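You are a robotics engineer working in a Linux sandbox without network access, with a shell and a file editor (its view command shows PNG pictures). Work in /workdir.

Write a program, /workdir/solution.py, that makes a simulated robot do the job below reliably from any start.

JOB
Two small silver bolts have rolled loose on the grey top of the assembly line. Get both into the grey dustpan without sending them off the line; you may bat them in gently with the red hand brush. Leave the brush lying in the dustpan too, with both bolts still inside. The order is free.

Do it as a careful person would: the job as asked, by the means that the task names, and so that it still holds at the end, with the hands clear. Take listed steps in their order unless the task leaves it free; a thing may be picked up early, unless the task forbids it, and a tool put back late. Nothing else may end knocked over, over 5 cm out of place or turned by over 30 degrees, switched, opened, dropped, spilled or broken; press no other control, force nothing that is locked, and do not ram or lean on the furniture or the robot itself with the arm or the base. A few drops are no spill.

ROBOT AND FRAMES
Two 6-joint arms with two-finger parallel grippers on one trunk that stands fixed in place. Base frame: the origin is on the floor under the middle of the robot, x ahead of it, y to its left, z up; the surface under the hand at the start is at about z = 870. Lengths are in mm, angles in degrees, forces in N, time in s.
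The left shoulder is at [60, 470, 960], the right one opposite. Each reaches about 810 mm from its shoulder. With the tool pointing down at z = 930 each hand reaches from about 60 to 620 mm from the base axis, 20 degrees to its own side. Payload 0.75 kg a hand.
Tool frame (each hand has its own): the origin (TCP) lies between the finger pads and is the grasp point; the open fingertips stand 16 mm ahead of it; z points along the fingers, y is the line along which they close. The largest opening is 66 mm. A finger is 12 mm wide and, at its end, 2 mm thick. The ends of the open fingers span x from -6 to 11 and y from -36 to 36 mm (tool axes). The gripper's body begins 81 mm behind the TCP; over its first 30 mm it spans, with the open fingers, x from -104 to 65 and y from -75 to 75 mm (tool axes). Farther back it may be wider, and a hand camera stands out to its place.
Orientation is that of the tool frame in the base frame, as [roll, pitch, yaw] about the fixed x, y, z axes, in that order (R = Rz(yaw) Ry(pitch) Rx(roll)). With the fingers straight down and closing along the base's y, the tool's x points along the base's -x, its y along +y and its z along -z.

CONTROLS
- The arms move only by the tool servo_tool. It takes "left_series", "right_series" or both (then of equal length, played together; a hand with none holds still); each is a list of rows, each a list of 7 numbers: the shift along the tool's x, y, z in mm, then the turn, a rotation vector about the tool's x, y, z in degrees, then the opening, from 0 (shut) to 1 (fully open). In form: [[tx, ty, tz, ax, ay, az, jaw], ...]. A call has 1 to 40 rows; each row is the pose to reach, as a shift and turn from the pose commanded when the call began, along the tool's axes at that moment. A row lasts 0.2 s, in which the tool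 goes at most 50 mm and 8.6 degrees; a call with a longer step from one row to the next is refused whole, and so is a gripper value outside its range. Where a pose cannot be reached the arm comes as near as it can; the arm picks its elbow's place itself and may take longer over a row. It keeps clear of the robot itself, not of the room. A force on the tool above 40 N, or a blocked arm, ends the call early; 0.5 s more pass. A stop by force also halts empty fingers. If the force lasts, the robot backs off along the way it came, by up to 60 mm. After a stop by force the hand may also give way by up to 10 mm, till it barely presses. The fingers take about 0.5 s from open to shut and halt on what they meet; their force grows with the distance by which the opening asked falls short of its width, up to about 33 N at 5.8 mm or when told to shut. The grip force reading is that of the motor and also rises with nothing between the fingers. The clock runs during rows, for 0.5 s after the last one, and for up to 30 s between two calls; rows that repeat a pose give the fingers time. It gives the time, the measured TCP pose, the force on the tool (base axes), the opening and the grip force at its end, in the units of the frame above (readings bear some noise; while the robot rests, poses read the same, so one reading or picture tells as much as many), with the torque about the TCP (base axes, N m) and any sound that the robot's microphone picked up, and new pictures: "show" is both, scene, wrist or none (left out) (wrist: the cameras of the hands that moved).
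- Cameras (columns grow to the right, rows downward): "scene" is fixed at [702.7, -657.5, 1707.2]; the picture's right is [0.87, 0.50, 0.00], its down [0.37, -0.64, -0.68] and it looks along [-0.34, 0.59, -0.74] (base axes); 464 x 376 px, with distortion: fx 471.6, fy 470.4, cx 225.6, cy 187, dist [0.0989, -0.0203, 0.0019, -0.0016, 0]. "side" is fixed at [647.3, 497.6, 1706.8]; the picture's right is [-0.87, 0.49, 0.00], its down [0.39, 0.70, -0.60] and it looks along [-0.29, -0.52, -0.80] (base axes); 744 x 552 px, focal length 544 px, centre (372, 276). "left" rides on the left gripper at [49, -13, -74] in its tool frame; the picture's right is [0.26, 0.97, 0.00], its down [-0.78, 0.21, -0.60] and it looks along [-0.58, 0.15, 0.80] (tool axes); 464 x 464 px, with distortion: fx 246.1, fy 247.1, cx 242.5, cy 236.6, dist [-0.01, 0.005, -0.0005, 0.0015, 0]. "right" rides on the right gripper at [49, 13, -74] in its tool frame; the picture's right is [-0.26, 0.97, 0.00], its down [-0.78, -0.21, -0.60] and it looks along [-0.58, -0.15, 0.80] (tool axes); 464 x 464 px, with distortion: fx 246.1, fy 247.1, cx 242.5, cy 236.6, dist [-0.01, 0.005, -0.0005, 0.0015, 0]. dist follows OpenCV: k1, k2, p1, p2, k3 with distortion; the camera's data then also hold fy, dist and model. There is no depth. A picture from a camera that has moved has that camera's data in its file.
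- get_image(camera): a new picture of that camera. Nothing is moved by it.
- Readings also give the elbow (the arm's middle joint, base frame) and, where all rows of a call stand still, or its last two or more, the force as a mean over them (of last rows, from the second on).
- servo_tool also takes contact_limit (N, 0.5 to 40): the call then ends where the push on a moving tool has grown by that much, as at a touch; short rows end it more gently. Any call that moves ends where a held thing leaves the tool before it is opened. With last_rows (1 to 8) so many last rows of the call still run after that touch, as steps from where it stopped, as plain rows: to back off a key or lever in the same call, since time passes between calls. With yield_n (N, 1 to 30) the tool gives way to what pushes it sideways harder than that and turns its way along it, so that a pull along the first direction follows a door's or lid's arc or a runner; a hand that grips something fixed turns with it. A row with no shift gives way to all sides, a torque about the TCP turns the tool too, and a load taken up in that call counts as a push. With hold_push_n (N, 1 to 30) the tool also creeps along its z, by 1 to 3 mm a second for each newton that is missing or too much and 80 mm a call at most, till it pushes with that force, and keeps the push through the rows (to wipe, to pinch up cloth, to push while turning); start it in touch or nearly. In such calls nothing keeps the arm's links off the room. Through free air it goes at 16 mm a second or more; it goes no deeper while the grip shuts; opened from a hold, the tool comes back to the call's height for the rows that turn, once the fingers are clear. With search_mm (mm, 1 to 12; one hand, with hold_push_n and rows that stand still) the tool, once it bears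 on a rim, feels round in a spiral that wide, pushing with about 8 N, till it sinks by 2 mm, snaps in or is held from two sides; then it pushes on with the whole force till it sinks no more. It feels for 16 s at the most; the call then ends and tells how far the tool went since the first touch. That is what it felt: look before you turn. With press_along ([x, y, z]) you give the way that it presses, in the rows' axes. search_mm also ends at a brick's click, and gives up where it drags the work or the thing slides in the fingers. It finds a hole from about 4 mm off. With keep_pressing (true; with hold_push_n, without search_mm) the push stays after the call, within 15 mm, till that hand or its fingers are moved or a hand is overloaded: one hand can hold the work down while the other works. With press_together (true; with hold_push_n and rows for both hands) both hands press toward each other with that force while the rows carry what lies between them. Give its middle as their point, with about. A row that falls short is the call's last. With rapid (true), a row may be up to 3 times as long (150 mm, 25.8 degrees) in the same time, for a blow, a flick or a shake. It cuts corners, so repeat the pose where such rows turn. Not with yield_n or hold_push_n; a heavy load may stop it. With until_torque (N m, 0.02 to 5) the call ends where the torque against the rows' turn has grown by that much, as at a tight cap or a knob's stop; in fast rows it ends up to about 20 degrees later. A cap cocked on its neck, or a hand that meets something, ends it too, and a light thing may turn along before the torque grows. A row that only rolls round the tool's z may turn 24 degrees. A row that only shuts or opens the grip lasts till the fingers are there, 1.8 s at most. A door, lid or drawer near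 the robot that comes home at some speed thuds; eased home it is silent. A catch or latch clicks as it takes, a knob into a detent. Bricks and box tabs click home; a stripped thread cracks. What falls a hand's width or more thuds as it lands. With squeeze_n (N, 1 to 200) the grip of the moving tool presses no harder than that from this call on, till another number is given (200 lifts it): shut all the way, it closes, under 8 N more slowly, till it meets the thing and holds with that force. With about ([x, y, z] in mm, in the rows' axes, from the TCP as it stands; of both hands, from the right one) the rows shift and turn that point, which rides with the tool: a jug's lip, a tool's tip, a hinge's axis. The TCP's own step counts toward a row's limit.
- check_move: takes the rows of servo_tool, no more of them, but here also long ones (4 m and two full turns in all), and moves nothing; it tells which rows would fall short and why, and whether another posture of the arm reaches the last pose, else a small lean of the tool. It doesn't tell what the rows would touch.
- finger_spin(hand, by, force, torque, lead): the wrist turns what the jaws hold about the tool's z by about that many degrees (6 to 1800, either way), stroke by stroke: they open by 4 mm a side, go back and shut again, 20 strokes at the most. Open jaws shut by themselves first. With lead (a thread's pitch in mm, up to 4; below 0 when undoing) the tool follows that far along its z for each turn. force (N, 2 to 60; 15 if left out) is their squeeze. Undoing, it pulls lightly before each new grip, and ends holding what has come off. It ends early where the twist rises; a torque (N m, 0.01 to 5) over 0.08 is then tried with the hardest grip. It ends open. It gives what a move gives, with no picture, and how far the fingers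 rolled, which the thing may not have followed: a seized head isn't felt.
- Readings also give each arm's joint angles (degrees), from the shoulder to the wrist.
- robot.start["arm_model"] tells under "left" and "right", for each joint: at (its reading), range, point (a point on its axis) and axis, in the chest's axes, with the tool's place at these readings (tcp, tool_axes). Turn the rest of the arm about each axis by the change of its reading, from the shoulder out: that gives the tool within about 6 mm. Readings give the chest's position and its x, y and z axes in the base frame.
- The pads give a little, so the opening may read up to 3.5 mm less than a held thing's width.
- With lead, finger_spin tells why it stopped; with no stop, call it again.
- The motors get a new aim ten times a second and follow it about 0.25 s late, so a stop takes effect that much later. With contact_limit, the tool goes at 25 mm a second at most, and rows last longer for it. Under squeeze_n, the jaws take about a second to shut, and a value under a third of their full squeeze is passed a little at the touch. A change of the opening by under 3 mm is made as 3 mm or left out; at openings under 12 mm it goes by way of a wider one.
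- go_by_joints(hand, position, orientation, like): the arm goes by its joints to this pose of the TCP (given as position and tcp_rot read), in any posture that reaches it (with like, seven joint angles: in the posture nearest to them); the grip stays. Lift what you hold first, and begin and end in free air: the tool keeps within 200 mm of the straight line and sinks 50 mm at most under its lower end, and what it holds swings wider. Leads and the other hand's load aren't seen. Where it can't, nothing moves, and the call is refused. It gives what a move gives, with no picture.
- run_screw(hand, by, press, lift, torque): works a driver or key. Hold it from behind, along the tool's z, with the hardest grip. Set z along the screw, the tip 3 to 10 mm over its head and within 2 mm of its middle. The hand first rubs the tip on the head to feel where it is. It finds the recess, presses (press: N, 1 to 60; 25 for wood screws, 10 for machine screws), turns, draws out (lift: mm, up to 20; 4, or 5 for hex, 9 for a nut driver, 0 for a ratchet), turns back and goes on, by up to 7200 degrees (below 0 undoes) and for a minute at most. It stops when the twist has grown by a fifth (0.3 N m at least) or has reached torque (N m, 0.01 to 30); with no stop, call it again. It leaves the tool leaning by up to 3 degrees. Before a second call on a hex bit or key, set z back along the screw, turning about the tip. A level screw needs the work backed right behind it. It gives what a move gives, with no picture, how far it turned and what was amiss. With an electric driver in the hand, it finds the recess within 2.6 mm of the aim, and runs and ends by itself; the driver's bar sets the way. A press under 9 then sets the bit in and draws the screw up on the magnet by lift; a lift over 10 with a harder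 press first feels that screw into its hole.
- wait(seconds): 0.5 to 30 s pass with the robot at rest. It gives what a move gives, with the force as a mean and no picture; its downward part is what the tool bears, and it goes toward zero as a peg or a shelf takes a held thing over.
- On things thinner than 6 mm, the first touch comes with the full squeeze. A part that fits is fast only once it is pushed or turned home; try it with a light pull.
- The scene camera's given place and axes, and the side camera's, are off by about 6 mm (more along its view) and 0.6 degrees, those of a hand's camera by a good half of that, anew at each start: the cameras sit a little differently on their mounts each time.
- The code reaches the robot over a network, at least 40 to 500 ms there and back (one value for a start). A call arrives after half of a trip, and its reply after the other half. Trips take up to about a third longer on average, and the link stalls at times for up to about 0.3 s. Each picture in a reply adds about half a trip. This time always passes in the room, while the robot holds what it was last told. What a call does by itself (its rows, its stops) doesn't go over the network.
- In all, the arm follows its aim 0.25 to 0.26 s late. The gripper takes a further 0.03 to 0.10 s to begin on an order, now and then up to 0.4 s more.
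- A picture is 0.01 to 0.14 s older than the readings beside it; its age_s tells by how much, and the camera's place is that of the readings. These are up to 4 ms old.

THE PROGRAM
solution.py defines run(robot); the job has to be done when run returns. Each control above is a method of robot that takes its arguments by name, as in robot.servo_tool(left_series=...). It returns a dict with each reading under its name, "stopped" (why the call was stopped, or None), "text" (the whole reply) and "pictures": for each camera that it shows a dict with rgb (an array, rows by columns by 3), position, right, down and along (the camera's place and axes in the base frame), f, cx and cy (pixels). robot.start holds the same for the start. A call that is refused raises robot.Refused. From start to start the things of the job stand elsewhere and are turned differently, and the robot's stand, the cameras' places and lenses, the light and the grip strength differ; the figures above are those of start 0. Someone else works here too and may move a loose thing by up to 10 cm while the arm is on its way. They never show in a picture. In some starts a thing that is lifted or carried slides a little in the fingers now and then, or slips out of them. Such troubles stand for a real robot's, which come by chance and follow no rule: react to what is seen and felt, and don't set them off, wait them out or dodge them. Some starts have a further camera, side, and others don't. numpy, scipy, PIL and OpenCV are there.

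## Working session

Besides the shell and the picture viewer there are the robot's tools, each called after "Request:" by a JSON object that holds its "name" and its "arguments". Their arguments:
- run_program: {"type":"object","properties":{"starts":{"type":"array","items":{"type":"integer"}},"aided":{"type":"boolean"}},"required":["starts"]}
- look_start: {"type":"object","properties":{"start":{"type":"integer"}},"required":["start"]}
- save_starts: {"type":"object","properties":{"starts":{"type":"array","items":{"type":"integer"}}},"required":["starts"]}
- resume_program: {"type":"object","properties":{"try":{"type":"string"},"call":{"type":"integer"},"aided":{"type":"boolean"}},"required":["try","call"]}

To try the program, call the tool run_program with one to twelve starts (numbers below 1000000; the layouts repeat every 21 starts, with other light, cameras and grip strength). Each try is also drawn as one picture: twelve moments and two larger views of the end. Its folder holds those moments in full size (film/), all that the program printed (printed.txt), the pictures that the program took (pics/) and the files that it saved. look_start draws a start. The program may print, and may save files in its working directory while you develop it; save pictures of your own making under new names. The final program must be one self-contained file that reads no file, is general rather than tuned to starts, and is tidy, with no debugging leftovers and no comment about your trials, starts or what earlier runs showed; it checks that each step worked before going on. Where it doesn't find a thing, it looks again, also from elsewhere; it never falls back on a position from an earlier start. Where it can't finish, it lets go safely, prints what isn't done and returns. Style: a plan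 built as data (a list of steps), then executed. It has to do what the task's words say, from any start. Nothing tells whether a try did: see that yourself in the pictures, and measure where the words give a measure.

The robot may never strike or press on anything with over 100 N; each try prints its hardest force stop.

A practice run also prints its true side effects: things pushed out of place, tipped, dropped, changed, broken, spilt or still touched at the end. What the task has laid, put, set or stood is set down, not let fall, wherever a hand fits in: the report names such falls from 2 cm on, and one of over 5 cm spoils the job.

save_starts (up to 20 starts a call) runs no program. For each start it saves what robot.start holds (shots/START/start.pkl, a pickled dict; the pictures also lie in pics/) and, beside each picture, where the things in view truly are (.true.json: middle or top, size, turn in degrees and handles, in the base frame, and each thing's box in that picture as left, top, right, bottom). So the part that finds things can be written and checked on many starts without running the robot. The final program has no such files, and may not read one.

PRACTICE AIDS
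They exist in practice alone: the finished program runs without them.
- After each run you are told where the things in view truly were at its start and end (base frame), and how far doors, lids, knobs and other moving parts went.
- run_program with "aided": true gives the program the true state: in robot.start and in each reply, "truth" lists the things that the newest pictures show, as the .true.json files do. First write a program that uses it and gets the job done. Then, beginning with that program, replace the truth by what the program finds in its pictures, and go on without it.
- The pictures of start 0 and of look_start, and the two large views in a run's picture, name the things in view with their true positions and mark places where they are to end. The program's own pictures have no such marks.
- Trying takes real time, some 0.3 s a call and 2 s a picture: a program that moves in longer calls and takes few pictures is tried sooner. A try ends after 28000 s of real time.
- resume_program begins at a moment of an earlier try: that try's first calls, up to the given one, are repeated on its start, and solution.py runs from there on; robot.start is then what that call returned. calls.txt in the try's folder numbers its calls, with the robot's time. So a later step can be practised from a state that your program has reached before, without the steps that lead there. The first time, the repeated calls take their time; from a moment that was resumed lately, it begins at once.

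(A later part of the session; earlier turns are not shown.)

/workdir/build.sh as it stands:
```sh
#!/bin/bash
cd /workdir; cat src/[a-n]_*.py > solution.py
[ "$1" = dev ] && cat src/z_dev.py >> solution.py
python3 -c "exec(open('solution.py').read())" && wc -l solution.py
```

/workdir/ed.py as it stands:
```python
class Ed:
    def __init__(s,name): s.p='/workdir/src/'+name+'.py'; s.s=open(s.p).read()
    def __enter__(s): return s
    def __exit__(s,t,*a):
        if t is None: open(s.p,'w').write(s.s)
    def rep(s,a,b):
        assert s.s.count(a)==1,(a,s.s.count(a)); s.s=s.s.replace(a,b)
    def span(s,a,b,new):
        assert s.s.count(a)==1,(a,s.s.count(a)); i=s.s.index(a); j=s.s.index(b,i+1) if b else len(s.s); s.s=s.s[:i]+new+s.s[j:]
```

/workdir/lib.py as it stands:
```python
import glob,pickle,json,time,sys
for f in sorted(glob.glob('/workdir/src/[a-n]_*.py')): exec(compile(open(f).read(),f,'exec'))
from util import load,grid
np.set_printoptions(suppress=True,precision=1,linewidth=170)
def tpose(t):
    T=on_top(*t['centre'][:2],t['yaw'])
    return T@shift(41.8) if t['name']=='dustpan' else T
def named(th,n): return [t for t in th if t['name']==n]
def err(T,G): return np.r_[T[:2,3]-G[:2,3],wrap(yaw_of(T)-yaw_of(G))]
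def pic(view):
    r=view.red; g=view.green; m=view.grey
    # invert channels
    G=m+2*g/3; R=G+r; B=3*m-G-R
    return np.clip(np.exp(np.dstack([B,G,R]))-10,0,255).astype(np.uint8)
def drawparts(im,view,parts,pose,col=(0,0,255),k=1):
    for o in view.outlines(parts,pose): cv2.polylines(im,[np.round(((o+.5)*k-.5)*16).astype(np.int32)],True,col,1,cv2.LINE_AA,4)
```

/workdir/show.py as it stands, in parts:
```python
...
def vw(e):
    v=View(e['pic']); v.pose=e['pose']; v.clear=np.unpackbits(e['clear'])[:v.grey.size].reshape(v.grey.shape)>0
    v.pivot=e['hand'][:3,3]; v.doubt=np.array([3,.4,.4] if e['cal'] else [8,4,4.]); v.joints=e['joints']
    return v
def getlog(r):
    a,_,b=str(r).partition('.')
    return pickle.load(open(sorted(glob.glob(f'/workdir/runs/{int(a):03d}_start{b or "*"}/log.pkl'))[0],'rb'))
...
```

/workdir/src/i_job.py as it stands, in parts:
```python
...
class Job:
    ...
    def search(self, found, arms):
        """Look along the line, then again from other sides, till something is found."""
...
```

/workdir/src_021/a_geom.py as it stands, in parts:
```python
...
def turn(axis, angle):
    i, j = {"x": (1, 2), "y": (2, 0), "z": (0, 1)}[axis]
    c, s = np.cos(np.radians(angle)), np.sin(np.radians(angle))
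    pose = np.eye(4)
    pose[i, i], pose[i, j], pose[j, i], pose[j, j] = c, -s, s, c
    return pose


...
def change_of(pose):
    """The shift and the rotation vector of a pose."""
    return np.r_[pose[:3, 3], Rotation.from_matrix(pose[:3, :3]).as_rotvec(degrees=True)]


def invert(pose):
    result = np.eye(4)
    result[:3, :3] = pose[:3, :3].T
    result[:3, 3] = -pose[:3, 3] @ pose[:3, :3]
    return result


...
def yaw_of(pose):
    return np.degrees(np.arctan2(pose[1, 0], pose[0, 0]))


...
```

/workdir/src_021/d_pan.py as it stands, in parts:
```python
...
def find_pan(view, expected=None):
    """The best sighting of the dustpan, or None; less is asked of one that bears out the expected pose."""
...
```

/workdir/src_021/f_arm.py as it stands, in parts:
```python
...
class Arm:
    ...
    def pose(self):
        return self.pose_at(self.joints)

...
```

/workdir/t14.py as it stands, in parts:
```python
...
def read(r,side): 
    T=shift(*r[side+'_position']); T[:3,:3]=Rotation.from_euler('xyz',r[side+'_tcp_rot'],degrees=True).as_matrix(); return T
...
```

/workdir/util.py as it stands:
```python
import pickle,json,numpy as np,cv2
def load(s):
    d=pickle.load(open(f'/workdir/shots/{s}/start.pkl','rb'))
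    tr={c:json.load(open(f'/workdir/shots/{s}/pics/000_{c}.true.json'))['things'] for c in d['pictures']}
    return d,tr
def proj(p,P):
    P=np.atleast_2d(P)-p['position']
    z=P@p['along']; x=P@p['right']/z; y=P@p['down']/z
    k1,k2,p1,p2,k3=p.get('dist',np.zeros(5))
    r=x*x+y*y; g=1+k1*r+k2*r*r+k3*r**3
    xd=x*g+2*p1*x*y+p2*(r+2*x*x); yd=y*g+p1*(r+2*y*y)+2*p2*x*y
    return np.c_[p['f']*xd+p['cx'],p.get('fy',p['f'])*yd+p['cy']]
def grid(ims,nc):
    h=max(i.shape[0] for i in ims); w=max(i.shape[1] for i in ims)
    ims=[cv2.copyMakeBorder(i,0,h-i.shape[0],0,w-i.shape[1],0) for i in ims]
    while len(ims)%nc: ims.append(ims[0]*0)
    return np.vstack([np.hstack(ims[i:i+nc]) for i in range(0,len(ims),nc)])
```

View /workdir/v/a.png

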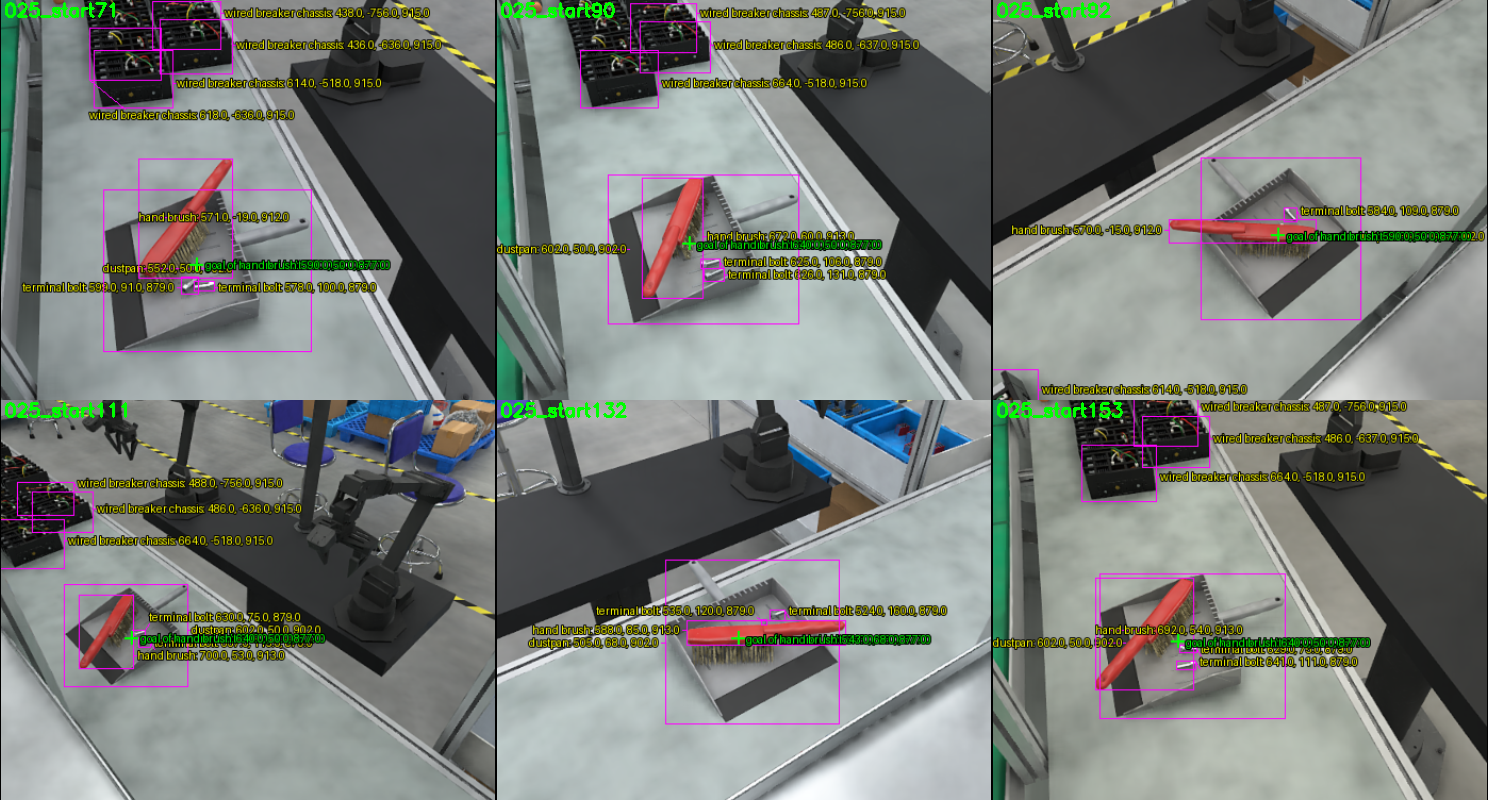

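```bash
cd /workdir && sed -n '/^\[127 /,$p' runs/025_start153/dev.txt | grep -v -E "find_pan|plan_carry|__init__" | cut -c1-170 | head -90
```

```text
[127 304] look #21 right sight_brush lean 26
[127 304] study shown (639,63,0 y159) (647,100,0 y177) known 2+0 edges 399 888 brush (727,-186,0 y157)
[128 316] WATCH [ 727. -170.  909.] 158.0 tilt 0 hand in brush [138.8  18.9 126.5] roll 0.4 w 65.9 F [-17.0, -16.5, -3.5]
[128 316] move r to [ 591. -136.  127.] err [ 0.5  0.4 -0. ] rot 0.5 w 65.9 el 52.3 F 24
[129 316] look #22 right take_brush lean 47
[130 318] WATCH [ 727. -170.  909.] 158.0 tilt 0 hand in brush [136.6  19.9 125.2] roll 0.1 w 65.9 F [-18.6, -16.2, -4.0]
[131 320] WATCH [ 727. -170.  909.] 158.0 tilt 0 hand in brush [117.   33.4 187.7] roll 4.2 w 65.9 F [5.2, 5.2, 1.9]
[132 323] WATCH [ 727. -170.  909.] 158.0 tilt 0 hand in brush [ 93.   18.2 107.3] roll 0.1 w 65.9 F [11.6, 10.0, 3.3]
[132 323] move r to [ 634. -152.  107.] err [ 0.2 -0.2 -0.2] rot 0.1 w 65.9 el 43.1 F 16
[133 325] WATCH [ 727. -170.  909.] 158.0 tilt 0 hand in brush [90.3 15.7 83.4] roll -0.2 w 65.9 F [-10.0, -8.3, -2.3]
[133 325] move r to [ 638. -149.   85.] err [-0.3 -2.1 -2.1] rot 0.4 w 65.9 el 44.0 F 13
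[134 327] WATCH [ 727. -170.  909.] 158.0 tilt 0 hand in brush [88.2 10.5 56.3] roll -0.1 w 65.9 F [-11.7, -11.0, -3.1]
[134 327] move r to [ 642. -145.   57.] err [-0.6 -1.5 -1.1] rot 0.1 w 65.9 el 44.8 F 16
[135 329] WATCH [ 728. -168.  909.] 159.0 tilt 0 hand in brush [89.4  9.8 57.4] roll 0.1 w 36.8 F [14.3, 12.6, 3.5]
[135 329] grip r 0 -> 36.8 z 57.4 F 19
[136 332] WATCH [ 713. -161.  919.] 165.0 tilt 21 hand in brush [79.8  9.2 99.7] roll 0.2 w 35.7 F [1.2, 1.5, -6.5]
[136 332] move r to [ 633. -152.  105.] err [ 0.3  2.3 -5.7] rot 0.7 w 35.7 el 43.4 F 7
[137 335] WATCH [ 697. -172.  985.] 165.0 tilt 22 hand in brush [ 79.5  10.  164.9] roll 0.4 w 35.7 F [5.1, 4.3, -2.9]
[137 335] move r to [ 617. -163.  166.] err [ 0.3  1.6 -1.5] rot 0.5 w 35.7 el 41.8 F 7
[138 339] WATCH [ 673.  -72. 1007.] -163.0 tilt 29 hand in brush [ 77.9  11.8 198.2] roll 0.9 w 35.7 F [18.6, 16.4, 7.2]
[139 344] WATCH [659.  39. 986.] -132.0 tilt 21 hand in brush [ 91.2   9.6 164.8] roll -0.2 w 35.7 F [-20.5, -14.0, -11.0]
[139 344] move r to [605. -34. 165.] err [ 0.1 -1.3 -0.6] rot 0.5 w 35.7 el 34.0 F 27
[140 346] WATCH [671.  48. 941.] -132.0 tilt 21 hand in brush [ 91.9   9.4 120.5] roll -0.0 w 35.7 F [18.7, 13.2, 1.6]
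[140 346] move r to [615. -26. 125.] err [ 1.1 -0.4 -4.9] rot 0.5 w 35.7 el 34.6 F 23
[141 346] TRUTH hand brush [671.  48. 941.] -132
[141 346] look #23 left watch_pan lean 32
[141 346] check_hold [ 0.  -0.  -0.   0.  19.3 -0. ] match 0.66 droop 0 truth tilt [21]
[142 352] WATCH [669.  44. 951.] -132.0 tilt 22 hand in brush [ 91.1   8.2 130.8] roll -0.3 w 35.7 F [-23.2, -16.0, -8.4]
[142 352] STOP stopped in row 7 (right hand): the force on the tool passed its limit at 40 N (the readings are from after the stop); the commande elbows 82.9 33.3
[144 355] WATCH [670.  46. 958.] -132.0 tilt 21 hand in brush [ 91.4   9.  138.7] roll -0.3 w 35.7 F [20.5, 15.2, 4.1]
[144 355] move r to [613. -29. 134.] err [2.2 1.  4.2] rot 0.6 w 35.7 el 32.5 F 26
[145 358] WATCH [661.  48. 995.] -131.0 tilt 20 hand in brush [ 92.6  10.3 173.6] roll -0.6 w 35.7 F [1.6, 1.5, 2.4]
[145 358] STOP stopped in row 8 (right hand): the force on the tool passed its limit at 40 N (the readings are from after the stop); the commande elbows 82.9 30.7
[147 361] WATCH [ 654.   50. 1020.] -129.0 tilt 19 hand in brush [ 94.2   8.7 195.8] roll -1.3 w 35.7 F [-27.7, -20.1, -12.6]
[147 361] STOP stopped in row 8 (right hand): the force on the tool passed its limit at 40 N (the readings are from after the stop); the commande elbows 82.9 29.1
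[149 363] WATCH [ 650.   50. 1034.] -128.0 tilt 19 hand in brush [ 94.2   8.4 208.1] roll -1.7 w 35.7 F [3.5, 3.2, 1.2]
[149 363] STOP stopped in row 6 (right hand): the force on the tool passed its limit at 40 N (the readings are from after the stop); the commande elbows 82.9 27.9
[151 366] WATCH [ 644.   49. 1049.] -128.0 tilt 19 hand in brush [ 94.2   9.9 224.1] roll -2.2 w 35.7 F [11.0, 8.2, 1.1]
[152 368] WATCH [ 655.   52. 1022.] -128.0 tilt 18 hand in brush [ 95.3   9.4 195.8] roll -1.7 w 35.7 F [-23.6, -17.0, -10.2]
[152 368] STOP stopped in row 8 (right hand): the force on the tool passed its limit at 40 N (the readings are from after the stop); the commande elbows 82.9 31.0
[154 372] WATCH [ 651.   53. 1036.] -127.0 tilt 18 hand in brush [ 95.8   8.7 209.5] roll -1.9 w 35.7 F [-0.9, 1.2, -5.9]
[155 373] WATCH [ 659.   53. 1004.] -128.0 tilt 18 hand in brush [ 95.5   9.  177.2] roll -1.1 w 35.7 F [-24.3, -17.2, -11.3]
[155 373] STOP stopped in row 6 (right hand): the force on the tool passed its limit at 40 N (the readings are from after the stop); the commande elbows 82.9 35.6
[156 375] move l to [403. 218. 296.] err [-3.3  2.1  2.9] rot 0.3 w 65.7 el 82.9 F 1 T
[158 377] grip r 0 -> 35.7 z 178.5 F 24
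[160 380] WATCH [ 656.   55. 1019.] -127.0 tilt 17 hand in brush [ 96.    8.7 191.6] roll -1.4 w 35.7 F [23.3, 16.7, 4.4]
[161 382] WATCH [669.  54. 983.] -129.0 tilt 16 hand in brush [ 96.6   9.  153.6] roll -0.9 w 35.7 F [12.2, 8.9, -1.5]
[162 385] WATCH [ 668.   56. 1007.] -129.0 tilt 14 hand in brush [ 98.3  11.2 175.2] roll -0.5 w 35.7 F [-12.5, -7.4, -10.9]
[163 387] WATCH [681.  48. 957.] -132.0 tilt 13 hand in brush [ 98.3  10.4 124.5] roll -0.2 w 35.7 F [4.1, 3.8, 3.7]
[163 387] move r to [623. -32. 120.] err [0.2 0.5 4.8] rot 0.5 w 35.7 el 51.0 F 7
[164 387] TRUTH hand brush [681.  48. 957.] -132
[164 387] look #24 left watch_pan lean 32
[164 387] check_hold [ 0.  -0.  -0.   0.  19.3 -0. ] match 0.58 droop 0 truth tilt [13]
[165 390] WATCH [686.  50. 926.] -132.0 tilt 13 hand in brush [98.2  9.7 92.2] roll 0.2 w 35.7 F [3.9, 2.8, 3.5]
[165 390] move r to [627. -29.  90.] err [ 0.3 -0.2  1.7] rot 0.2 w 35.7 el 52.5 F 6
[166 392] WATCH [686.  52. 915.] -132.0 tilt 13 hand in brush [98.7  9.6 80.7] roll 0.1 w 35.7 F [4.9, 2.7, 5.0]
[166 392] move r to [627. -29.  76.] err [-0.1  1.5  4.3] rot 0.4 w 35.7 el 53.8 F 8
[167 394] WATCH [690.  52. 915.] -133.0 tilt 8 hand in brush [100.5   9.9  73.1] roll -0.1 w 35.7 F [3.1, 2.0, 7.0]
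[167 394] move r to [627. -29.  60.] err [ 1.4  1.  12.6] rot 1.2 w 35.7 el 55.0 F 8 T
[168 395] WATCH [691.  52. 914.] -133.0 tilt 5 hand in brush [101.3   9.5  67.7] roll -0.1 w 35.7 F [-0.5, -1.0, 4.6]
[168 395] move r to [627. -29.  56.] err [ 1.6  0.7 11.3] rot 1.3 w 35.7 el 55.5 F 5 T
[169 397] WATCH [691.  53. 914.] -133.0 tilt 2 hand in brush [102.6  10.4  63.3] roll 0.2 w 35.6 F [3.6, 1.9, 7.6]
[169 397] move r to [627. -29.  52.] err [ 1.4  0.2 10.9] rot 0.9 w 35.6 el 55.6 F 9 T
[170 398] WATCH [692.  53. 913.] -133.0 tilt 1 hand in brush [102.    9.2  61.1] roll 0.0 w 35.6 F [4.6, 1.2, 6.5]
[170 398] move r to [627. -29.  48.] err [ 1.9  1.4 12.6] rot 1.3 w 35.6 el 55.7 F 8 T
[171 400] WATCH [692.  53. 913.] -133.0 tilt 0 hand in brush [101.9   8.9  59.1] roll -0.1 w 35.6 F [-5.5, -4.3, 5.1]
[171 400] move r to [627. -29.  44.] err [ 1.8  1.6 14.7] rot 1.7 w 35.6 el 56.3 F 9 T
[172 401] WATCH [692.  54. 913.] -133.0 tilt 1 hand in brush [102.8  10.   58.9] roll -0.1 w 35.6 F [9.4, 4.3, -1.6]
[172 401] ease z 58.9 F [9.4, 4.3, -1.6]
[173 402] WATCH [692.  54. 913.] -133.0 tilt 1 hand in brush [102.9   9.   58.4] roll -0.1 w 42.6 F [2.0, 0.6, -1.5]
[173 402] grip r 43 -> 42.6 z 58.4 F 3
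[174 404] WATCH [692.  54. 913.] -133.0 tilt 1 hand in brush [102.5   8.1  58.8] roll 0.1 w 65.7 F [12.3, 7.5, 0.3]
[174 404] grip r 66 -> 65.7 z 58.8 F 14
[175 406] WATCH [692.  54. 913.] -133.0 tilt 1 hand in brush [103.4   8.   90.1] roll -0.2 w 65.7 F [4.2, 2.9, -6.6]
[175 406] move r to [628. -27.  89.] err [-0.7 -0.6  1.3] rot 0.4 w 65.7 el 54.5 F 8 T
[176 408] WATCH [692.  54. 913.] -133.0 tilt 1 hand in brush [106.5   9.1 120.9] roll -0.7 w 65.7 F [-0.2, -0.7, -9.0]
[176 408] move r to [626. -28. 121.] err [ 0.3 -1.9  0.4] rot 0.6 w 65.7 el 52.3 F 9
[176 408] let_go [627. -29.  60.] lean 56 roll 0 open 66 q [ 35.  48.  55.  29.  22. -27.]
[177 410] WATCH [692.  54. 913.] -133.0 tilt 1 hand in brush [206.8 -37.9 174.1] roll 0.0 w 65.7 F [16.8, 13.6, 1.8]
[177 410] move r to [524. -71. 174.] err [-0.5 -0.   0.3] rot 0.3 w 65.7 el 56.4 F 22
[178 410] TRUTH hand brush [692.  54. 913.] -133
[178 410] look #25 right inspect_pan lean 34
[178 410] study shown (641,66,0 y165) (646,102,0 y153) known 2+0 edges 399 888 brush (697,42,0 y-134)
[179 419] move l to [290. 450. 270.] err [-0.2 -0.7 -0.1] rot 0.2 w 65.7 el 97.7 F 16
[180 426] move r to [ 290. -450.  270.] err [-1.7 -0.7  1. ] rot 0.6 w 65.7 el 96.8 F 14
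```

```bash
cd /workdir && cat > e3.py <<'EOF'
from ed import Ed
with Ed('i_job') as e:
    e.rep('''        droop = change_of(load.held @ invert(load.origin) @ load.grasp.pose)[4]
        held = turn("y", -np.clip(droop, -10, 10)) @ load.held
''','''        droop = load.droop + change_of(load.held @ invert(load.origin) @ load.grasp.pose)[4]
        held = turn("y", load.droop - np.clip(droop, -10, 10)) @ load.held
''')
EOF
python3 e3.py && ./build.sh dev && cat > summ.py <<'EOF'
import sys,glob,re
for r in sys.argv[1:]:
    for d in sorted(glob.glob(f'/workdir/runs/{int(r):03d}_start*'),key=lambda d:int(d.split('start')[1])):
        s=int(d.split('start')[1]); L=open(d+'/dev.txt').read().split('\n')
        pc=[re.search(r'cost (\S+).*?(u -?\d+)?( place|$)',l) for l in L if 'plan_carry' in l]
        ch=[re.sub(r'\s+',' ',l.split('check_hold')[1]) for l in L if 'check_hold' in l]
        sb=[l.split('SETBACK')[1][:45] for l in L if 'SETBACK' in l and 'stopped in row' not in l]
        mv=[l.split('TRUTH')[1] for l in L if 'TRUTH dustpan' in l][1:]
        mis=[re.search(r'misfit (\[.*?\])',l).group(1) for l in L if 'measure_offsets' in l]
        bg=[re.search(r'-> (\S+)',l).group(1) for l in L if re.search(r'grip . 0 ->',l)]
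        print(s,f'L{s%21}','brush',[(m.group(1),m.group(2)) for m in pc][-1:],ch[-1:],'grips',bg,'cal',len(mis),sb,mv)
EOF
python3 summ.py 25
```

```text
1772 solution.py
71 L8 brush [('97', 'u 36')] [' [ 0. -0. -0. 0. 0. 0.] match 0.44 droop 0 truth tilt [1]'] grips ['6.5', '31.7', '35.6'] cal 2 [] []
90 L6 brush [('160', 'u -37')] [' [ 0. -0. -0. 0. 17.9 -0. ] match 0.81 droop 0 truth tilt [20]'] grips ['6.6', '6.3', '36.8'] cal 2 [] []
92 L8 brush [('104', 'u 36')] [' [0. 0. 0. 0. 0. 0.] match 0.63 droop 0 truth tilt [1]'] grips ['12.3', '31.9', '35.5'] cal 2 [] []
111 L6 brush [('185', 'u -108')] [' [-0. -0. -0. 0. 24.1 -0. ] match 0.62 droop 0 truth tilt [26]'] grips ['6.2', '6.2', '37.2'] cal 2 [] []
132 L6 brush [('123', 'u 64')] [' [-0. 0. -0. 0. 0. 0.] match 0.51 droop 0 truth tilt [1]'] grips ['6.6', '6.5', '34.4'] cal 2 [] [' dustpan [505.  68. 902.] -1']
153 L6 brush [('171', 'u -83')] [' [ 0. -0. -0. 0. 19.3 -0. ] match 0.58 droop 0 truth tilt [13]'] grips ['12.2', '6.3', '36.8', '35.7'] cal 2 [] []
```

Request:
{"name": "run_program", "arguments": {"starts": [210,211,212,213,214,215,217,219,220,221,222,223], "aided": true}}

```text
start 210: the program ran to its end; ended at 311 s after 126 calls; force stops 0; side effects: none; picture: runs/026_start210/film.png
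truly, at the start (base frame, mm): terminal bolt middle [554.0, 283.0, 875.0], turned 167.0 degrees; dustpan middle [560.0, -15.0, 902.0], turned 85.0 degrees; terminal bolt middle [525.0, 203.0, 875.0], turned -139.0 degrees; hand brush middle [403.0, -360.0, 909.0], turned 47.0 degrees
truly, at the end (base frame, mm): terminal bolt middle [482.0, 58.0, 879.0], turned 176.0 degrees; dustpan middle [560.0, -13.0, 902.0], turned 85.0 degrees; terminal bolt middle [592.0, -3.0, 879.0], turned 142.0 degrees; hand brush middle [520.0, 7.0, 912.0], turned 40.0 degrees; wired breaker chassis middle [336.0, -686.0, 915.0], turned -89.0 degrees; wired breaker chassis middle [514.0, -568.0, 915.0], turned -91.0 degrees; wired breaker chassis middle [518.0, -686.0, 915.0], turned -91.0 degrees; wired breaker chassis middle [338.0, -806.0, 915.0], turned -89.0 degrees
Both bolts and the brush lie in the dustpan.
pics 23 cpu 42

start 211: the program ran to its end; ended at 356 s after 141 calls; force stops 1, the hardest at 40 N; side effects: none; picture: runs/026_start211/film.png
truly, at the start (base frame, mm): terminal bolt middle [317.0, 210.0, 875.0], turned 117.0 degrees; dustpan middle [534.0, -44.0, 902.0], turned 9.0 degrees; terminal bolt middle [469.0, 291.0, 875.0], turned -19.0 degrees; hand brush middle [403.0, -323.0, 909.0], turned -21.0 degrees
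truly, at the end (base frame, mm): terminal bolt middle [538.0, 41.0, 879.0], turned 109.0 degrees; dustpan middle [534.0, -44.0, 902.0], turned 9.0 degrees; terminal bolt middle [567.0, 14.0, 879.0], turned -64.0 degrees; hand brush middle [559.0, -83.0, 912.0], turned 57.0 degrees; wired breaker chassis middle [336.0, -686.0, 915.0], turned -89.0 degrees; wired breaker chassis middle [514.0, -568.0, 915.0], turned -91.0 degrees; wired breaker chassis middle [518.0, -686.0, 915.0], turned -91.0 degrees; wired breaker chassis middle [338.0, -806.0, 915.0], turned -89.0 degrees
Both bolts and the brush lie in the dustpan.
pics 26 cpu 53

start 212: the program ran to its end; ended at 288 s after 117 calls; force stops 0; side effects: none; picture: runs/026_start212/film.png
truly, at the start (base frame, mm): terminal bolt middle [628.0, 144.0, 875.0], turned -4.0 degrees; dustpan middle [524.0, -30.0, 902.0], turned 5.0 degrees; terminal bolt middle [690.0, 320.0, 875.0], turned 86.0 degrees; hand brush middle [638.0, -286.0, 909.0], turned 155.0 degrees
truly, at the end (base frame, mm): terminal bolt middle [542.0, 10.0, 879.0], turned -87.0 degrees; dustpan middle [524.0, -30.0, 902.0], turned 5.0 degrees; terminal bolt middle [563.0, 43.0, 879.0], turned 113.0 degrees; hand brush middle [599.0, -1.0, 913.0], turned -115.0 degrees; wired breaker chassis middle [436.0, -686.0, 915.0], turned -89.0 degrees; wired breaker chassis middle [614.0, -568.0, 915.0], turned -91.0 degrees
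Both bolts and the brush lie in the dustpan.
pics 22 cpu 35

start 213: the program ran to its end; ended at 254 s after 162 calls; force stops 0; side effects: none; picture: runs/026_start213/film.png
truly, at the start (base frame, mm): terminal bolt middle [508.0, 264.0, 875.0], turned -87.0 degrees; dustpan middle [520.0, -10.0, 902.0], turned -2.0 degrees; terminal bolt middle [642.0, 301.0, 875.0], turned -6.0 degrees; hand brush middle [737.0, -257.0, 909.0], turned -153.0 degrees
truly, at the end (base frame, mm): terminal bolt middle [508.0, 264.0, 875.0], turned -87.0 degrees; dustpan middle [520.0, -10.0, 902.0], turned -2.0 degrees; terminal bolt middle [642.0, 301.0, 875.0], turned -6.0 degrees; hand brush middle [737.0, -257.0, 909.0], turned -153.0 degrees; wired breaker chassis middle [486.0, -686.0, 915.0], turned -89.0 degrees
'find the dustpan with the left hand': the left hand has no way to look there
Setback in 'find the dustpan with the left hand': the left hand has no way to look there
Setback in 'find the dustpan with the left hand': the left hand has no way to look there
Setback in 'find the dustpan with the left hand': the left hand has no way to look there
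Setback in 'put one bolt in the dustpan': the left hand has no way to look there
Setback in 'put one bolt in the dustpan': the left hand has no way to look there
Setback in 'put one bolt in the dustpan': the left hand has no way to look there
Setback in 'put one bolt in the dustpan': the left hand has no way to look there
Setback in 'put one bolt in the dustpan': the left hand has no way to look there
Setback in 'put one bolt in the dustpan': the left hand has no way to look there
Setback in 'put one bolt in the dustpan': the left hand has no way to look there
Setback in 'put one bolt in the dustpan': the left hand has no way to look there
Setback in 'put the other bolt in the dustpan': the left hand has no way to look there
Setback in 'put the other bolt in the dustpan': the left hand has no way to look there
Setback in 'put the other bolt in the dustpan': the left hand has no way to look there
Setback in 'put the other bolt in the dustpan': the left hand has no way to look there
Setback in 'put the other bolt in the dustpan': the left hand has no way to look there
Setback in 'put the other bolt in the dustpan': the left hand has no way to look there
Setback in 'put the other bolt in the dustpan': the left hand has no way to look there
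Setback in 'put the other bolt in the dustpan': the left hand has no way to look there
Setback in 'lay the brush in the dustpan': the brush cannot be brought to the pan
Setback in 'lay the brush in the dustpan': the brush cannot be brought to the pan
Setback in 'lay the brush in the dustpan': the brush cannot be brought to the pan
Setback in 'lay the brush in the dustpan': the brush cannot be brought to the pan
Setback in 'lay the brush in the dustpan': the brush cannot be brought to the pan
Setback in 'lay the brush in the dustpan': the brush cannot be brought to the pan
Setback in 'lay the brush in the dustpan': the brush cannot be brought to the pan
Setback in 'lay the brush in the dustpan': the brush cannot be brought to the pan
Not done: find the dustpan with the left hand; put one bolt in the dustpan; put the other bolt in the dustpan; lay the brush in the dustpan
pics 16 cpu 37

start 214: the program ran to its end; ended at 287 s after 125 calls; force stops 1, the hardest at 40 N; side effects: none; picture: runs/026_start214/film.png
truly, at the start (base frame, mm): terminal bolt middle [395.0, 292.0, 875.0], turned 43.0 degrees; dustpan middle [496.0, 36.0, 902.0], turned 4.0 degrees; terminal bolt middle [647.0, 210.0, 875.0], turned -43.0 degrees; hand brush middle [593.0, -245.0, 909.0], turned -21.0 degrees
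truly, at the end (base frame, mm): terminal bolt middle [504.0, 102.0, 879.0], turned 4.0 degrees; dustpan middle [496.0, 36.0, 902.0], turned 4.0 degrees; terminal bolt middle [549.0, 87.0, 879.0], turned -20.0 degrees; hand brush middle [516.0, -30.0, 912.0], turned 51.0 degrees; wired breaker chassis middle [386.0, -637.0, 915.0], turned -89.0 degrees; wired breaker chassis middle [564.0, -518.0, 915.0], turned -91.0 degrees; wired breaker chassis middle [387.0, -756.0, 915.0], turned -89.0 degrees; wired breaker chassis middle [568.0, -636.0, 915.0], turned -92.0 degrees
Both bolts and the brush lie in the dustpan.
pics 23 cpu 34

start 215: the program ran to its end; ended at 287 s after 115 calls; force stops 0; side effects: none; picture: runs/026_start215/film.png
truly, at the start (base frame, mm): terminal bolt middle [453.0, 274.0, 875.0], turned 2.0 degrees; dustpan middle [452.0, 100.0, 902.0], turned 0.0 degrees; terminal bolt middle [528.0, 273.0, 875.0], turned -103.0 degrees; hand brush middle [456.0, -169.0, 909.0], turned 128.0 degrees
truly, at the end (base frame, mm): terminal bolt middle [496.0, 182.0, 879.0], turned -79.0 degrees; dustpan middle [455.0, 101.0, 902.0], turned -1.0 degrees; terminal bolt middle [477.0, 141.0, 879.0], turned -36.0 degrees; hand brush middle [528.0, 119.0, 913.0], turned -121.0 degrees; wired breaker chassis middle [336.0, -586.0, 915.0], turned -89.0 degrees; wired breaker chassis middle [514.0, -468.0, 915.0], turned -91.0 degrees; wired breaker chassis middle [338.0, -706.0, 915.0], turned -89.0 degrees; wired breaker chassis middle [518.0, -586.0, 915.0], turned -91.0 degrees; wired breaker chassis middle [515.0, -703.0, 915.0], turned -89.0 degrees
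Both bolts and the brush lie in the dustpan.
pics 23 cpu 44

start 217: the program ran to its end; ended at 341 s after 130 calls; force stops 0; side effects: none; picture: runs/026_start217/film.png
truly, at the start (base frame, mm): terminal bolt middle [576.0, 228.0, 875.0], turned 25.0 degrees; dustpan middle [559.0, 0.0, 902.0], turned 176.0 degrees; terminal bolt middle [645.0, 290.0, 875.0], turned 55.0 degrees; hand brush middle [495.0, -336.0, 909.0], turned -90.0 degrees
truly, at the end (base frame, mm): terminal bolt middle [535.0, 76.0, 879.0], turned -12.0 degrees; dustpan middle [559.0, 0.0, 902.0], turned 176.0 degrees; terminal bolt middle [557.0, -49.0, 879.0], turned -46.0 degrees; hand brush middle [542.0, 12.0, 912.0], turned -136.0 degrees; wired breaker chassis middle [386.0, -737.0, 915.0], turned -89.0 degrees; wired breaker chassis middle [564.0, -618.0, 915.0], turned -91.0 degrees
Both bolts and the brush lie in the dustpan.
pics 23 cpu 29

start 219: the program ran to its end; ended at 306 s after 126 calls; force stops 0; side effects: none; picture: runs/026_start219/film.png
truly, at the start (base frame, mm): terminal bolt middle [571.0, 308.0, 875.0], turned 143.0 degrees; dustpan middle [609.0, 52.0, 902.0], turned 164.0 degrees; terminal bolt middle [661.0, 298.0, 875.0], turned -18.0 degrees; hand brush middle [518.0, -289.0, 909.0], turned 16.0 degrees
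truly, at the end (base frame, mm): terminal bolt middle [609.0, 51.0, 879.0], turned 154.0 degrees; dustpan middle [609.0, 52.0, 902.0], turned 164.0 degrees; terminal bolt middle [580.0, 12.0, 879.0], turned -43.0 degrees; hand brush middle [540.0, 40.0, 913.0], turned 54.0 degrees; wired breaker chassis middle [436.0, -686.0, 915.0], turned -89.0 degrees; wired breaker chassis middle [614.0, -568.0, 915.0], turned -91.0 degrees; wired breaker chassis middle [438.0, -806.0, 915.0], turned -89.0 degrees
Both bolts and the brush lie in the dustpan.
pics 23 cpu 32

start 220: the program ran to its end; ended at 358 s after 137 calls; force stops 0; side effects: none; picture: runs/026_start220/film.png
truly, at the start (base frame, mm): terminal bolt middle [369.0, 185.0, 875.0], turned 150.0 degrees; dustpan middle [588.0, -13.0, 902.0], turned -92.0 degrees; terminal bolt middle [613.0, 245.0, 875.0], turned -106.0 degrees; hand brush middle [425.0, -325.0, 909.0], turned 26.0 degrees
truly, at the end (base frame, mm): terminal bolt middle [506.0, -20.0, 879.0], turned 87.0 degrees; dustpan middle [588.0, -13.0, 902.0], turned -92.0 degrees; terminal bolt middle [536.0, -56.0, 879.0], turned -30.0 degrees; hand brush middle [577.0, -108.0, 913.0], turned 40.0 degrees; wired breaker chassis middle [336.0, -687.0, 915.0], turned -89.0 degrees; wired breaker chassis middle [514.0, -568.0, 915.0], turned -91.0 degrees; wired breaker chassis middle [518.0, -686.0, 915.0], turned -92.0 degrees; wired breaker chassis middle [337.0, -806.0, 915.0], turned -89.0 degrees
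Both bolts and the brush lie in the dustpan.
pics 28 cpu 52

start 221: the program ran to its end; ended at 285 s after 124 calls; force stops 0; side effects: none; picture: runs/026_start221/film.png
truly, at the start (base frame, mm): terminal bolt middle [649.0, 218.0, 875.0], turned 32.0 degrees; dustpan middle [482.0, -61.0, 902.0], turned -12.0 degrees; terminal bolt middle [549.0, 161.0, 875.0], turned -155.0 degrees; hand brush middle [634.0, -276.0, 909.0], turned 175.0 degrees
truly, at the end (base frame, mm): terminal bolt middle [556.0, -8.0, 879.0], turned -68.0 degrees; dustpan middle [482.0, -61.0, 902.0], turned -12.0 degrees; terminal bolt middle [503.0, 8.0, 879.0], turned 163.0 degrees; hand brush middle [567.0, -68.0, 913.0], turned -144.0 degrees; wired breaker chassis middle [436.0, -737.0, 915.0], turned -89.0 degrees; wired breaker chassis middle [614.0, -618.0, 915.0], turned -91.0 degrees
Both bolts and the brush lie in the dustpan.
pics 22 cpu 29

start 222: the program ran to its end; ended at 285 s after 113 calls; force stops 0; side effects: none; picture: runs/026_start222/film.png
truly, at the start (base frame, mm): terminal bolt middle [472.0, 301.0, 875.0], turned -12.0 degrees; dustpan middle [499.0, 71.0, 902.0], turned -178.0 degrees; terminal bolt middle [685.0, 253.0, 875.0], turned 103.0 degrees; hand brush middle [508.0, -225.0, 909.0], turned -14.0 degrees
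truly, at the end (base frame, mm): terminal bolt middle [476.0, 11.0, 879.0], turned -43.0 degrees; dustpan middle [497.0, 68.0, 902.0], turned -178.0 degrees; terminal bolt middle [488.0, 56.0, 879.0], turned 141.0 degrees; hand brush middle [424.0, 17.0, 913.0], turned 61.0 degrees; wired breaker chassis middle [336.0, -587.0, 915.0], turned -89.0 degrees; wired breaker chassis middle [514.0, -468.0, 915.0], turned -91.0 degrees; wired breaker chassis middle [337.0, -706.0, 915.0], turned -89.0 degrees; wired breaker chassis middle [518.0, -586.0, 915.0], turned -92.0 degrees; wired breaker chassis middle [515.0, -703.0, 915.0], turned -89.0 degrees
Both bolts and the brush lie in the dustpan.
pics 23 cpu 24

start 223: the program ran to its end; ended at 339 s after 137 calls; force stops 0; side effects: none; picture: runs/026_start223/film.png
truly, at the start (base frame, mm): terminal bolt middle [446.0, 205.0, 875.0], turned -53.0 degrees; dustpan middle [523.0, -10.0, 902.0], turned -27.0 degrees; terminal bolt middle [731.0, 302.0, 875.0], turned -88.0 degrees; hand brush middle [542.0, -260.0, 909.0], turned 1.0 degrees
truly, at the end (base frame, mm): terminal bolt middle [577.0, 42.0, 879.0], turned -19.0 degrees; dustpan middle [524.0, -11.0, 902.0], turned -27.0 degrees; terminal bolt middle [550.0, 44.0, 879.0], turned -108.0 degrees; hand brush middle [520.0, -61.0, 912.0], turned 21.0 degrees; wired breaker chassis middle [386.0, -637.0, 915.0], turned -89.0 degrees; wired breaker chassis middle [564.0, -518.0, 915.0], turned -91.0 degrees; wired breaker chassis middle [387.0, -756.0, 915.0], turned -89.0 degrees; wired breaker chassis middle [568.0, -636.0, 915.0], turned -92.0 degrees
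Both bolts and the brush lie in the dustpan.
pics 26 cpu 42
```

```bash
cd /workdir; python3 summ.py 26 | cut -c1-260; head -90 runs/026_start213/dev.txt | grep -v "move " | cut -c1-230
```

```text
210 L0 brush [('92', 'u 36')] [' [0. 0. 0. 0. 0. 0.] match 0.64 droop 0 truth tilt [1]'] grips ['6.6', '6.6', '36.3'] cal 2 [] []
211 L1 brush [('63', 'u 37')] [' [-0. -0. -0. 0. 0. 0.] match 0.70 droop 0 truth tilt [1]'] grips ['6.6', '6.6', '35.4'] cal 2 [] []
212 L2 brush [('72', 'u 48')] [' [-0. 0. 0. 0. 0. 0.] match 0.87 droop 0 truth tilt [1]'] grips ['6.4', '6.7', '35.7'] cal 2 [] []
213 L3 brush [('inf', None)] [] grips [] cal 1 [' the left hand has no way to look there', ' the left hand has no way to look there', ' the left hand has no way to look there', ' the left hand has no way to look there', ' the left hand has no way to look there
214 L4 brush [('66', 'u 37')] [' [-0. 0. 0. 0. 0. 0.] match 0.81 droop 0 truth tilt [1]'] grips ['6.5', '12.2', '35.3'] cal 2 [] []
215 L5 brush [('84', 'u 63')] [' [-0. 0. -0. 0. 0. 0.] match 0.82 droop 0 truth tilt [2]'] grips ['6.7', '6.4', '35.7'] cal 2 [] []
217 L7 brush [('39', 'u 33')] [' [-0. 0. 0. 0. 0. 0.] match 0.80 droop 0 truth tilt [0]'] grips ['6.6', '6.7', '35.5'] cal 2 [] []
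219 L9 brush [('85', 'u -36')] [' [-0. 0. 0. 0. 0. 0.] match 0.65 droop 0 truth tilt [7]'] grips ['6.5', '6.8', '21.6'] cal 2 [] []
220 L10 brush [('57', 'u 37')] [' [-0. 0. -0. 0. 0. 0.] match 0.78 droop 0 truth tilt [0]'] grips ['12.2', '6.6', '35.3'] cal 3 [] []
221 L11 brush [('45', 'u 33')] [' [-9.6 0. 2.7 0. 0. 0. ] match 0.75 droop 0 truth tilt [1]'] grips ['6.7', '12.2', '35.6'] cal 2 [] []
222 L12 brush [('51', 'u 37')] [' [-0. -0. -0. 0. 0. 0.] match 0.84 droop 0 truth tilt [0]'] grips ['6.5', '13.1', '34.0'] cal 2 [] []
223 L13 brush [('44', 'u 37')] [' [ 0. -0. -0. 0. 0. 0.] match 0.79 droop 0 truth tilt [0]'] grips ['6.4', '31.4', '35.6'] cal 2 [] []
[0 0] TRUTH terminal bolt [508. 264. 875.] -87
[0 0] TRUTH dustpan [520. -10. 902.] -2
[0 0] TRUTH terminal bolt [642. 301. 875.] -6
[0 0] TRUTH hand brush [ 737. -257.  909.] -153
[7 13] look #0 right discover_pan lean 22
[7 13] find_pan 0.76 n81 (555,3,0 y1)
[9 19] look #1 right calibrate lean 26
[9 19] find_pan 0.79 n95 (559,2,0 y1) d 4.0
[11 23] look #2 right calibrate lean 32
[11 23] find_pan 0.77 n84 (560,-2,0 y1) d 7.3
[13 31] look #3 right calibrate lean 31
[13 31] find_pan 0.80 n88 (554,6,0 y1) d 2.7
[15 36] look #4 right calibrate lean 30
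[15 36] find_pan 0.79 n86 (556,1,0 y1) d 2.6
[15 36] measure_offsets right off [ 0.2 -0.1 -0.1  2.7  1.   2.8] cam [ 5.2 -2.   0.6 -0.1  0.   0. ] mount [-4.6  0.5 -0.1] pan (549,0,0 y-1) misfit [0.7 0.6 0.6 0.5] scores [0.79, 0.77, 0.8, 0.79]
[15 36] study shown (491,279,0 y110) known 0+1 edges 378 885 brush (718,-239,0 y-153)
[15 36] study shown (626,316,0 y157) known 0+2 edges 378 879 brush (718,-239,0 y-153)
[15 36] study shown (493,280,0 y108) known 0+2 edges 378 876 brush (718,-239,0 y-153)
[15 36] study shown  known 0+2 edges 378 876 brush (718,-239,0 y-153)
[17 44] look #5 right sight_brush lean 26
[17 44] study shown  known 0+2 edges 378 879 brush (729,-242,0 y-152)
[17 44] plan_carry cost 55 [ 687. -265.   57.] lean 35 roll 0 open 66 q [ 16.  44.  55.   6.  46. -18.] u 48 place (562,36,3 y-109) in pan (12,36,3 y-108)
[20 57] look #6 left calibrate lean 26
[20 57] find_pan 0.78 n87 (562,-6,0 y2) d 14.2
[22 61] look #7 left calibrate lean 31
[22 61] find_pan 0.64 n63 (899,-627,0 y115) d 718.1
[22 61] __init__ SETBACK the left hand has no way to look there
[27 76] __init__ SETBACK the left hand has no way to look there
[31 81] __init__ SETBACK the left hand has no way to look there
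[35 85] __init__ SETBACK the left hand has no way to look there
[39 90] __init__ SETBACK the left hand has no way to look there
[43 94] __init__ SETBACK the left hand has no way to look there
[47 99] __init__ SETBACK the left hand has no way to look there
[51 104] __init__ SETBACK the left hand has no way to look there
[55 108] plan_bolt_grasp (493,280,0 y108) cost 3 [494. 276.  16.] lean 0 roll 0 open 37 q [-24.  29.  83.  -0.  69.  48.]
[55 108] plan_bolt_grasp (626,316,0 y157) cost 5 [627. 316.  17.] lean 8 roll 0 open 37 q [-15.  48.  48.  -1.  76.   9.]
[55 108] __init__ SETBACK the left hand has no way to look there
[59 113] plan_bolt_grasp (493,280,0 y108) cost 3 [494. 276.  16.] lean 0 roll 0 open 37 q [-24.  29.  83.  -0.  69.  48.]
[59 113] plan_bolt_grasp (626,316,0 y157) cost 5 [627. 316.  17.] lean 8 roll 0 open 37 q [-15.  48.  48.  -1.  76.   9.]
[59 113] __init__ SETBACK the left hand has no way to look there
[63 118] plan_bolt_grasp (493,280,0 y108) cost 3 [494. 276.  16.] lean 0 roll 0 open 37 q [-24.  29.  83.  -0.  69.  48.]
[63 118] plan_bolt_grasp (626,316,0 y157) cost 5 [627. 316.  17.] lean 8 roll 0 open 37 q [-15.  48.  48.  -1.  76.   9.]
[63 118] __init__ SETBACK the left hand has no way to look there
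[67 123] plan_bolt_grasp (493,280,0 y108) cost 3 [494. 276.  16.] lean 0 roll 0 open 37 q [-24.  29.  83.  -0.  69.  48.]
[67 123] plan_bolt_grasp (626,316,0 y157) cost 5 [627. 316.  17.] lean 8 roll 0 open 37 q [-15.  48.  48.  -1.  76.   9.]
[67 123] __init__ SETBACK the left hand has no way to look there
[71 128] plan_bolt_grasp (493,280,0 y108) cost 3 [494. 276.  16.] lean 0 roll 0 open 37 q [-24.  29.  83.  -0.  69.  48.]
[71 128] plan_bolt_grasp (626,316,0 y157) cost 5 [627. 316.  17.] lean 8 roll 0 open 37 q [-15.  48.  48.  -1.  76.   9.]
[71 128] __init__ SETBACK the left hand has no way to look there
[75 133] plan_bolt_grasp (493,280,0 y108) cost 3 [494. 276.  16.] lean 0 roll 0 open 37 q [-24.  29.  83.  -0.  69.  48.]
[75 133] plan_bolt_grasp (626,316,0 y157) cost 5 [627. 316.  17.] lean 8 roll 0 open 37 q [-15.  48.  48.  -1.  76.   9.]
```

```bash
cd /workdir && cat show.py; python3 show.py 26.213 6 7 raw; cat t44.py
```

```text
# usage: show.py run idx idx ...   (draws beliefs on the looks of a run)
from lib import *
def vw(e):
    v=View(e['pic']); v.pose=e['pose']; v.clear=np.unpackbits(e['clear'])[:v.grey.size].reshape(v.grey.shape)>0
    v.pivot=e['hand'][:3,3]; v.doubt=np.array([3,.4,.4] if e['cal'] else [8,4,4.]); v.joints=e['joints']
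    return v
def getlog(r):
    a,_,b=str(r).partition('.')
    return pickle.load(open(sorted(glob.glob(f'/workdir/runs/{int(a):03d}_start{b or "*"}/log.pkl'))[0],'rb'))
if __name__=='__main__':
    raw='raw' in sys.argv; ims=[]
    for i in [a for a in sys.argv[1:] if a!='raw']:
        if '.' in i: L=getlog(i); continue
        e=L[int(i)]; v=vw(e); im=e['pic']['rgb'][...,::-1].copy()
        if not raw:
            if e['pan'] is not None:
                for p in v.project(carry(e['pan'],PAN_EDGE_POINTS))[0]: cv2.circle(im,tuple(int(round(x)) for x in np.clip(p,-999,999)),1,(0,255,255),-1)
            if e['brush'] is not None: drawparts(im,v,BRUSH_RED,e['brush'],(255,255,0))
            if e['held'] is not None and e['width']>15: drawparts(im,v,BRUSH_RED,e['hand']@e['held'],(0,255,0))
            for b in e['bolts']: drawparts(im,v,BOLT_PARTS,b,(255,0,255))
        cv2.putText(im,f"{i} {e['side'][0]} {e['caller'][-1]}",(4,16),0,.5,(0,255,0),1); ims.append(im)
    nc=min(len(ims),4 if len(ims)>6 else 3); g=grid(ims,nc)
    if g.shape[1]>1600: g=cv2.resize(g,None,fx=1600/g.shape[1],fy=1600/g.shape[1],interpolation=cv2.INTER_AREA)
    cv2.imwrite('/workdir/v/a.png',g)
from show import *
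n=0;t0=time.process_time()
for f in sorted(glob.glob('runs/01[04]*/log.pkl'))[int(sys.argv[1])::2]:
    L=pickle.load(open(f,'rb'))
    for i,e in enumerate(L):
        if e['cal'] or (e['pan'] is not None and i%3) or i>13 or not named(e['truth'],'dustpan'): continue
        v=vw(e); T=tpose(named(e['truth'],'dustpan')[0]); t=time.process_time(); s=find_pan(v); n+=1
        if s is None or apart(s.pose,T)>30 or time.process_time()-t>4:
            r=fit_pan(v,T); print(f.split('/')[1],i,s and (err(s.pose,T),round(s.score,2)),'from truth',round(r.score,2),len(r.points),round(time.process_time()-t,1))
print(n,time.process_time()-t0)
```

View /workdir/v/a.png

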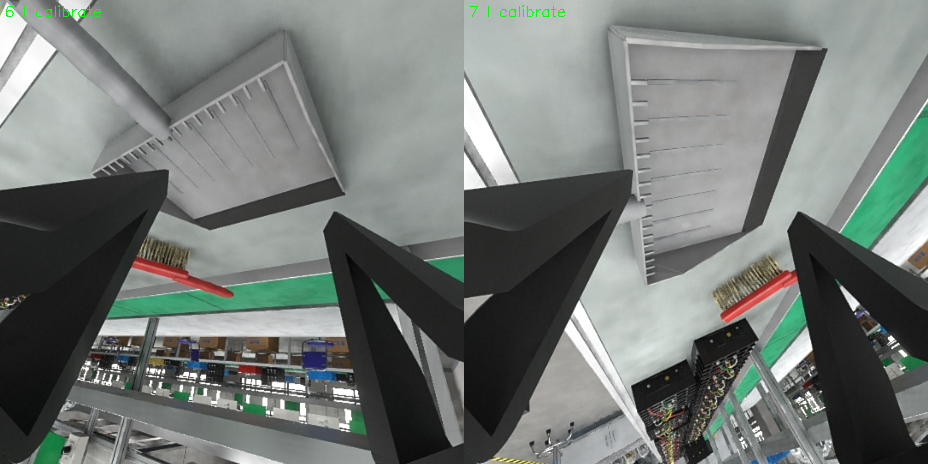

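```bash
cd /workdir && cat > t64.py <<'EOF'
from show import *
import lib
L=getlog(sys.argv[1]); e=L[int(sys.argv[2])]; v=vw(e)
_f=lib.fit_pan
def fp(view,g):
    s=_f(view,g); print(g[:2,3].round(),round(yaw_of(g)),'->',s.pose[:2,3].round(),round(yaw_of(s.pose)),round(s.score,2),len(s.points)); return s
lib.fit_pan=fp
print(e['pan'][:2,3]); s=find_pan(v,e['pan'])
EOF
python3 t64.py 26.213 7; grep -h "find_pan" runs/02[056]_*/dev.txt | awk '{print $4}' | sort | uniq -c | tr '\n' ' '
```

```text
[549.2   0.4]
[549.   0.] -1 -> [547. -17.] 1 0.37 46
[569.   0.] 3 -> [560. -17.] 4 0.51 66
[529.   1.] -5 -> [541. -20.] -2 0.29 36
[549.  20.] -5 -> [559.  32.] 3 0.52 48
[549. -20.] 3 -> [560. -21.] 3 0.49 63
[599. -54.] 7 -> [578. -54.] 3 0.63 82
[811. -26.] -173 -> [784. -26.] -175 0.33 31
[ 878. -603.] 120 -> [ 899. -627.] 115 0.64 63
[ 772. -417.] -60 -> [ 755. -428.] -54 0.41 40
[592.  17.] 15 -> [572. -14.] 9 0.43 55
[798.  73.] -165 -> [782.  71.] -176 0.2 18
[ 607. -138.] 15 -> [ 578. -158.] 9 0.28 36
[813. -82.] -165 -> [794. -86.] -171 0.26 25
      1 0.56       1 0.57       3 0.59       1 0.61       1 0.62       2 0.63       2 0.64       6 0.65       5 0.66       2 0.67      11 0.68       9 0.69      19 0.70      22 0.71      23 0.72      18 0.73      28 0.74      22 0.75      44 0.76      42 0.77      55 0.78      40 0.79      28 0.80      36 0.81      15 0.82       9 0.83      10 0.84       2 0.85       1 0.86       1 NONE 
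```

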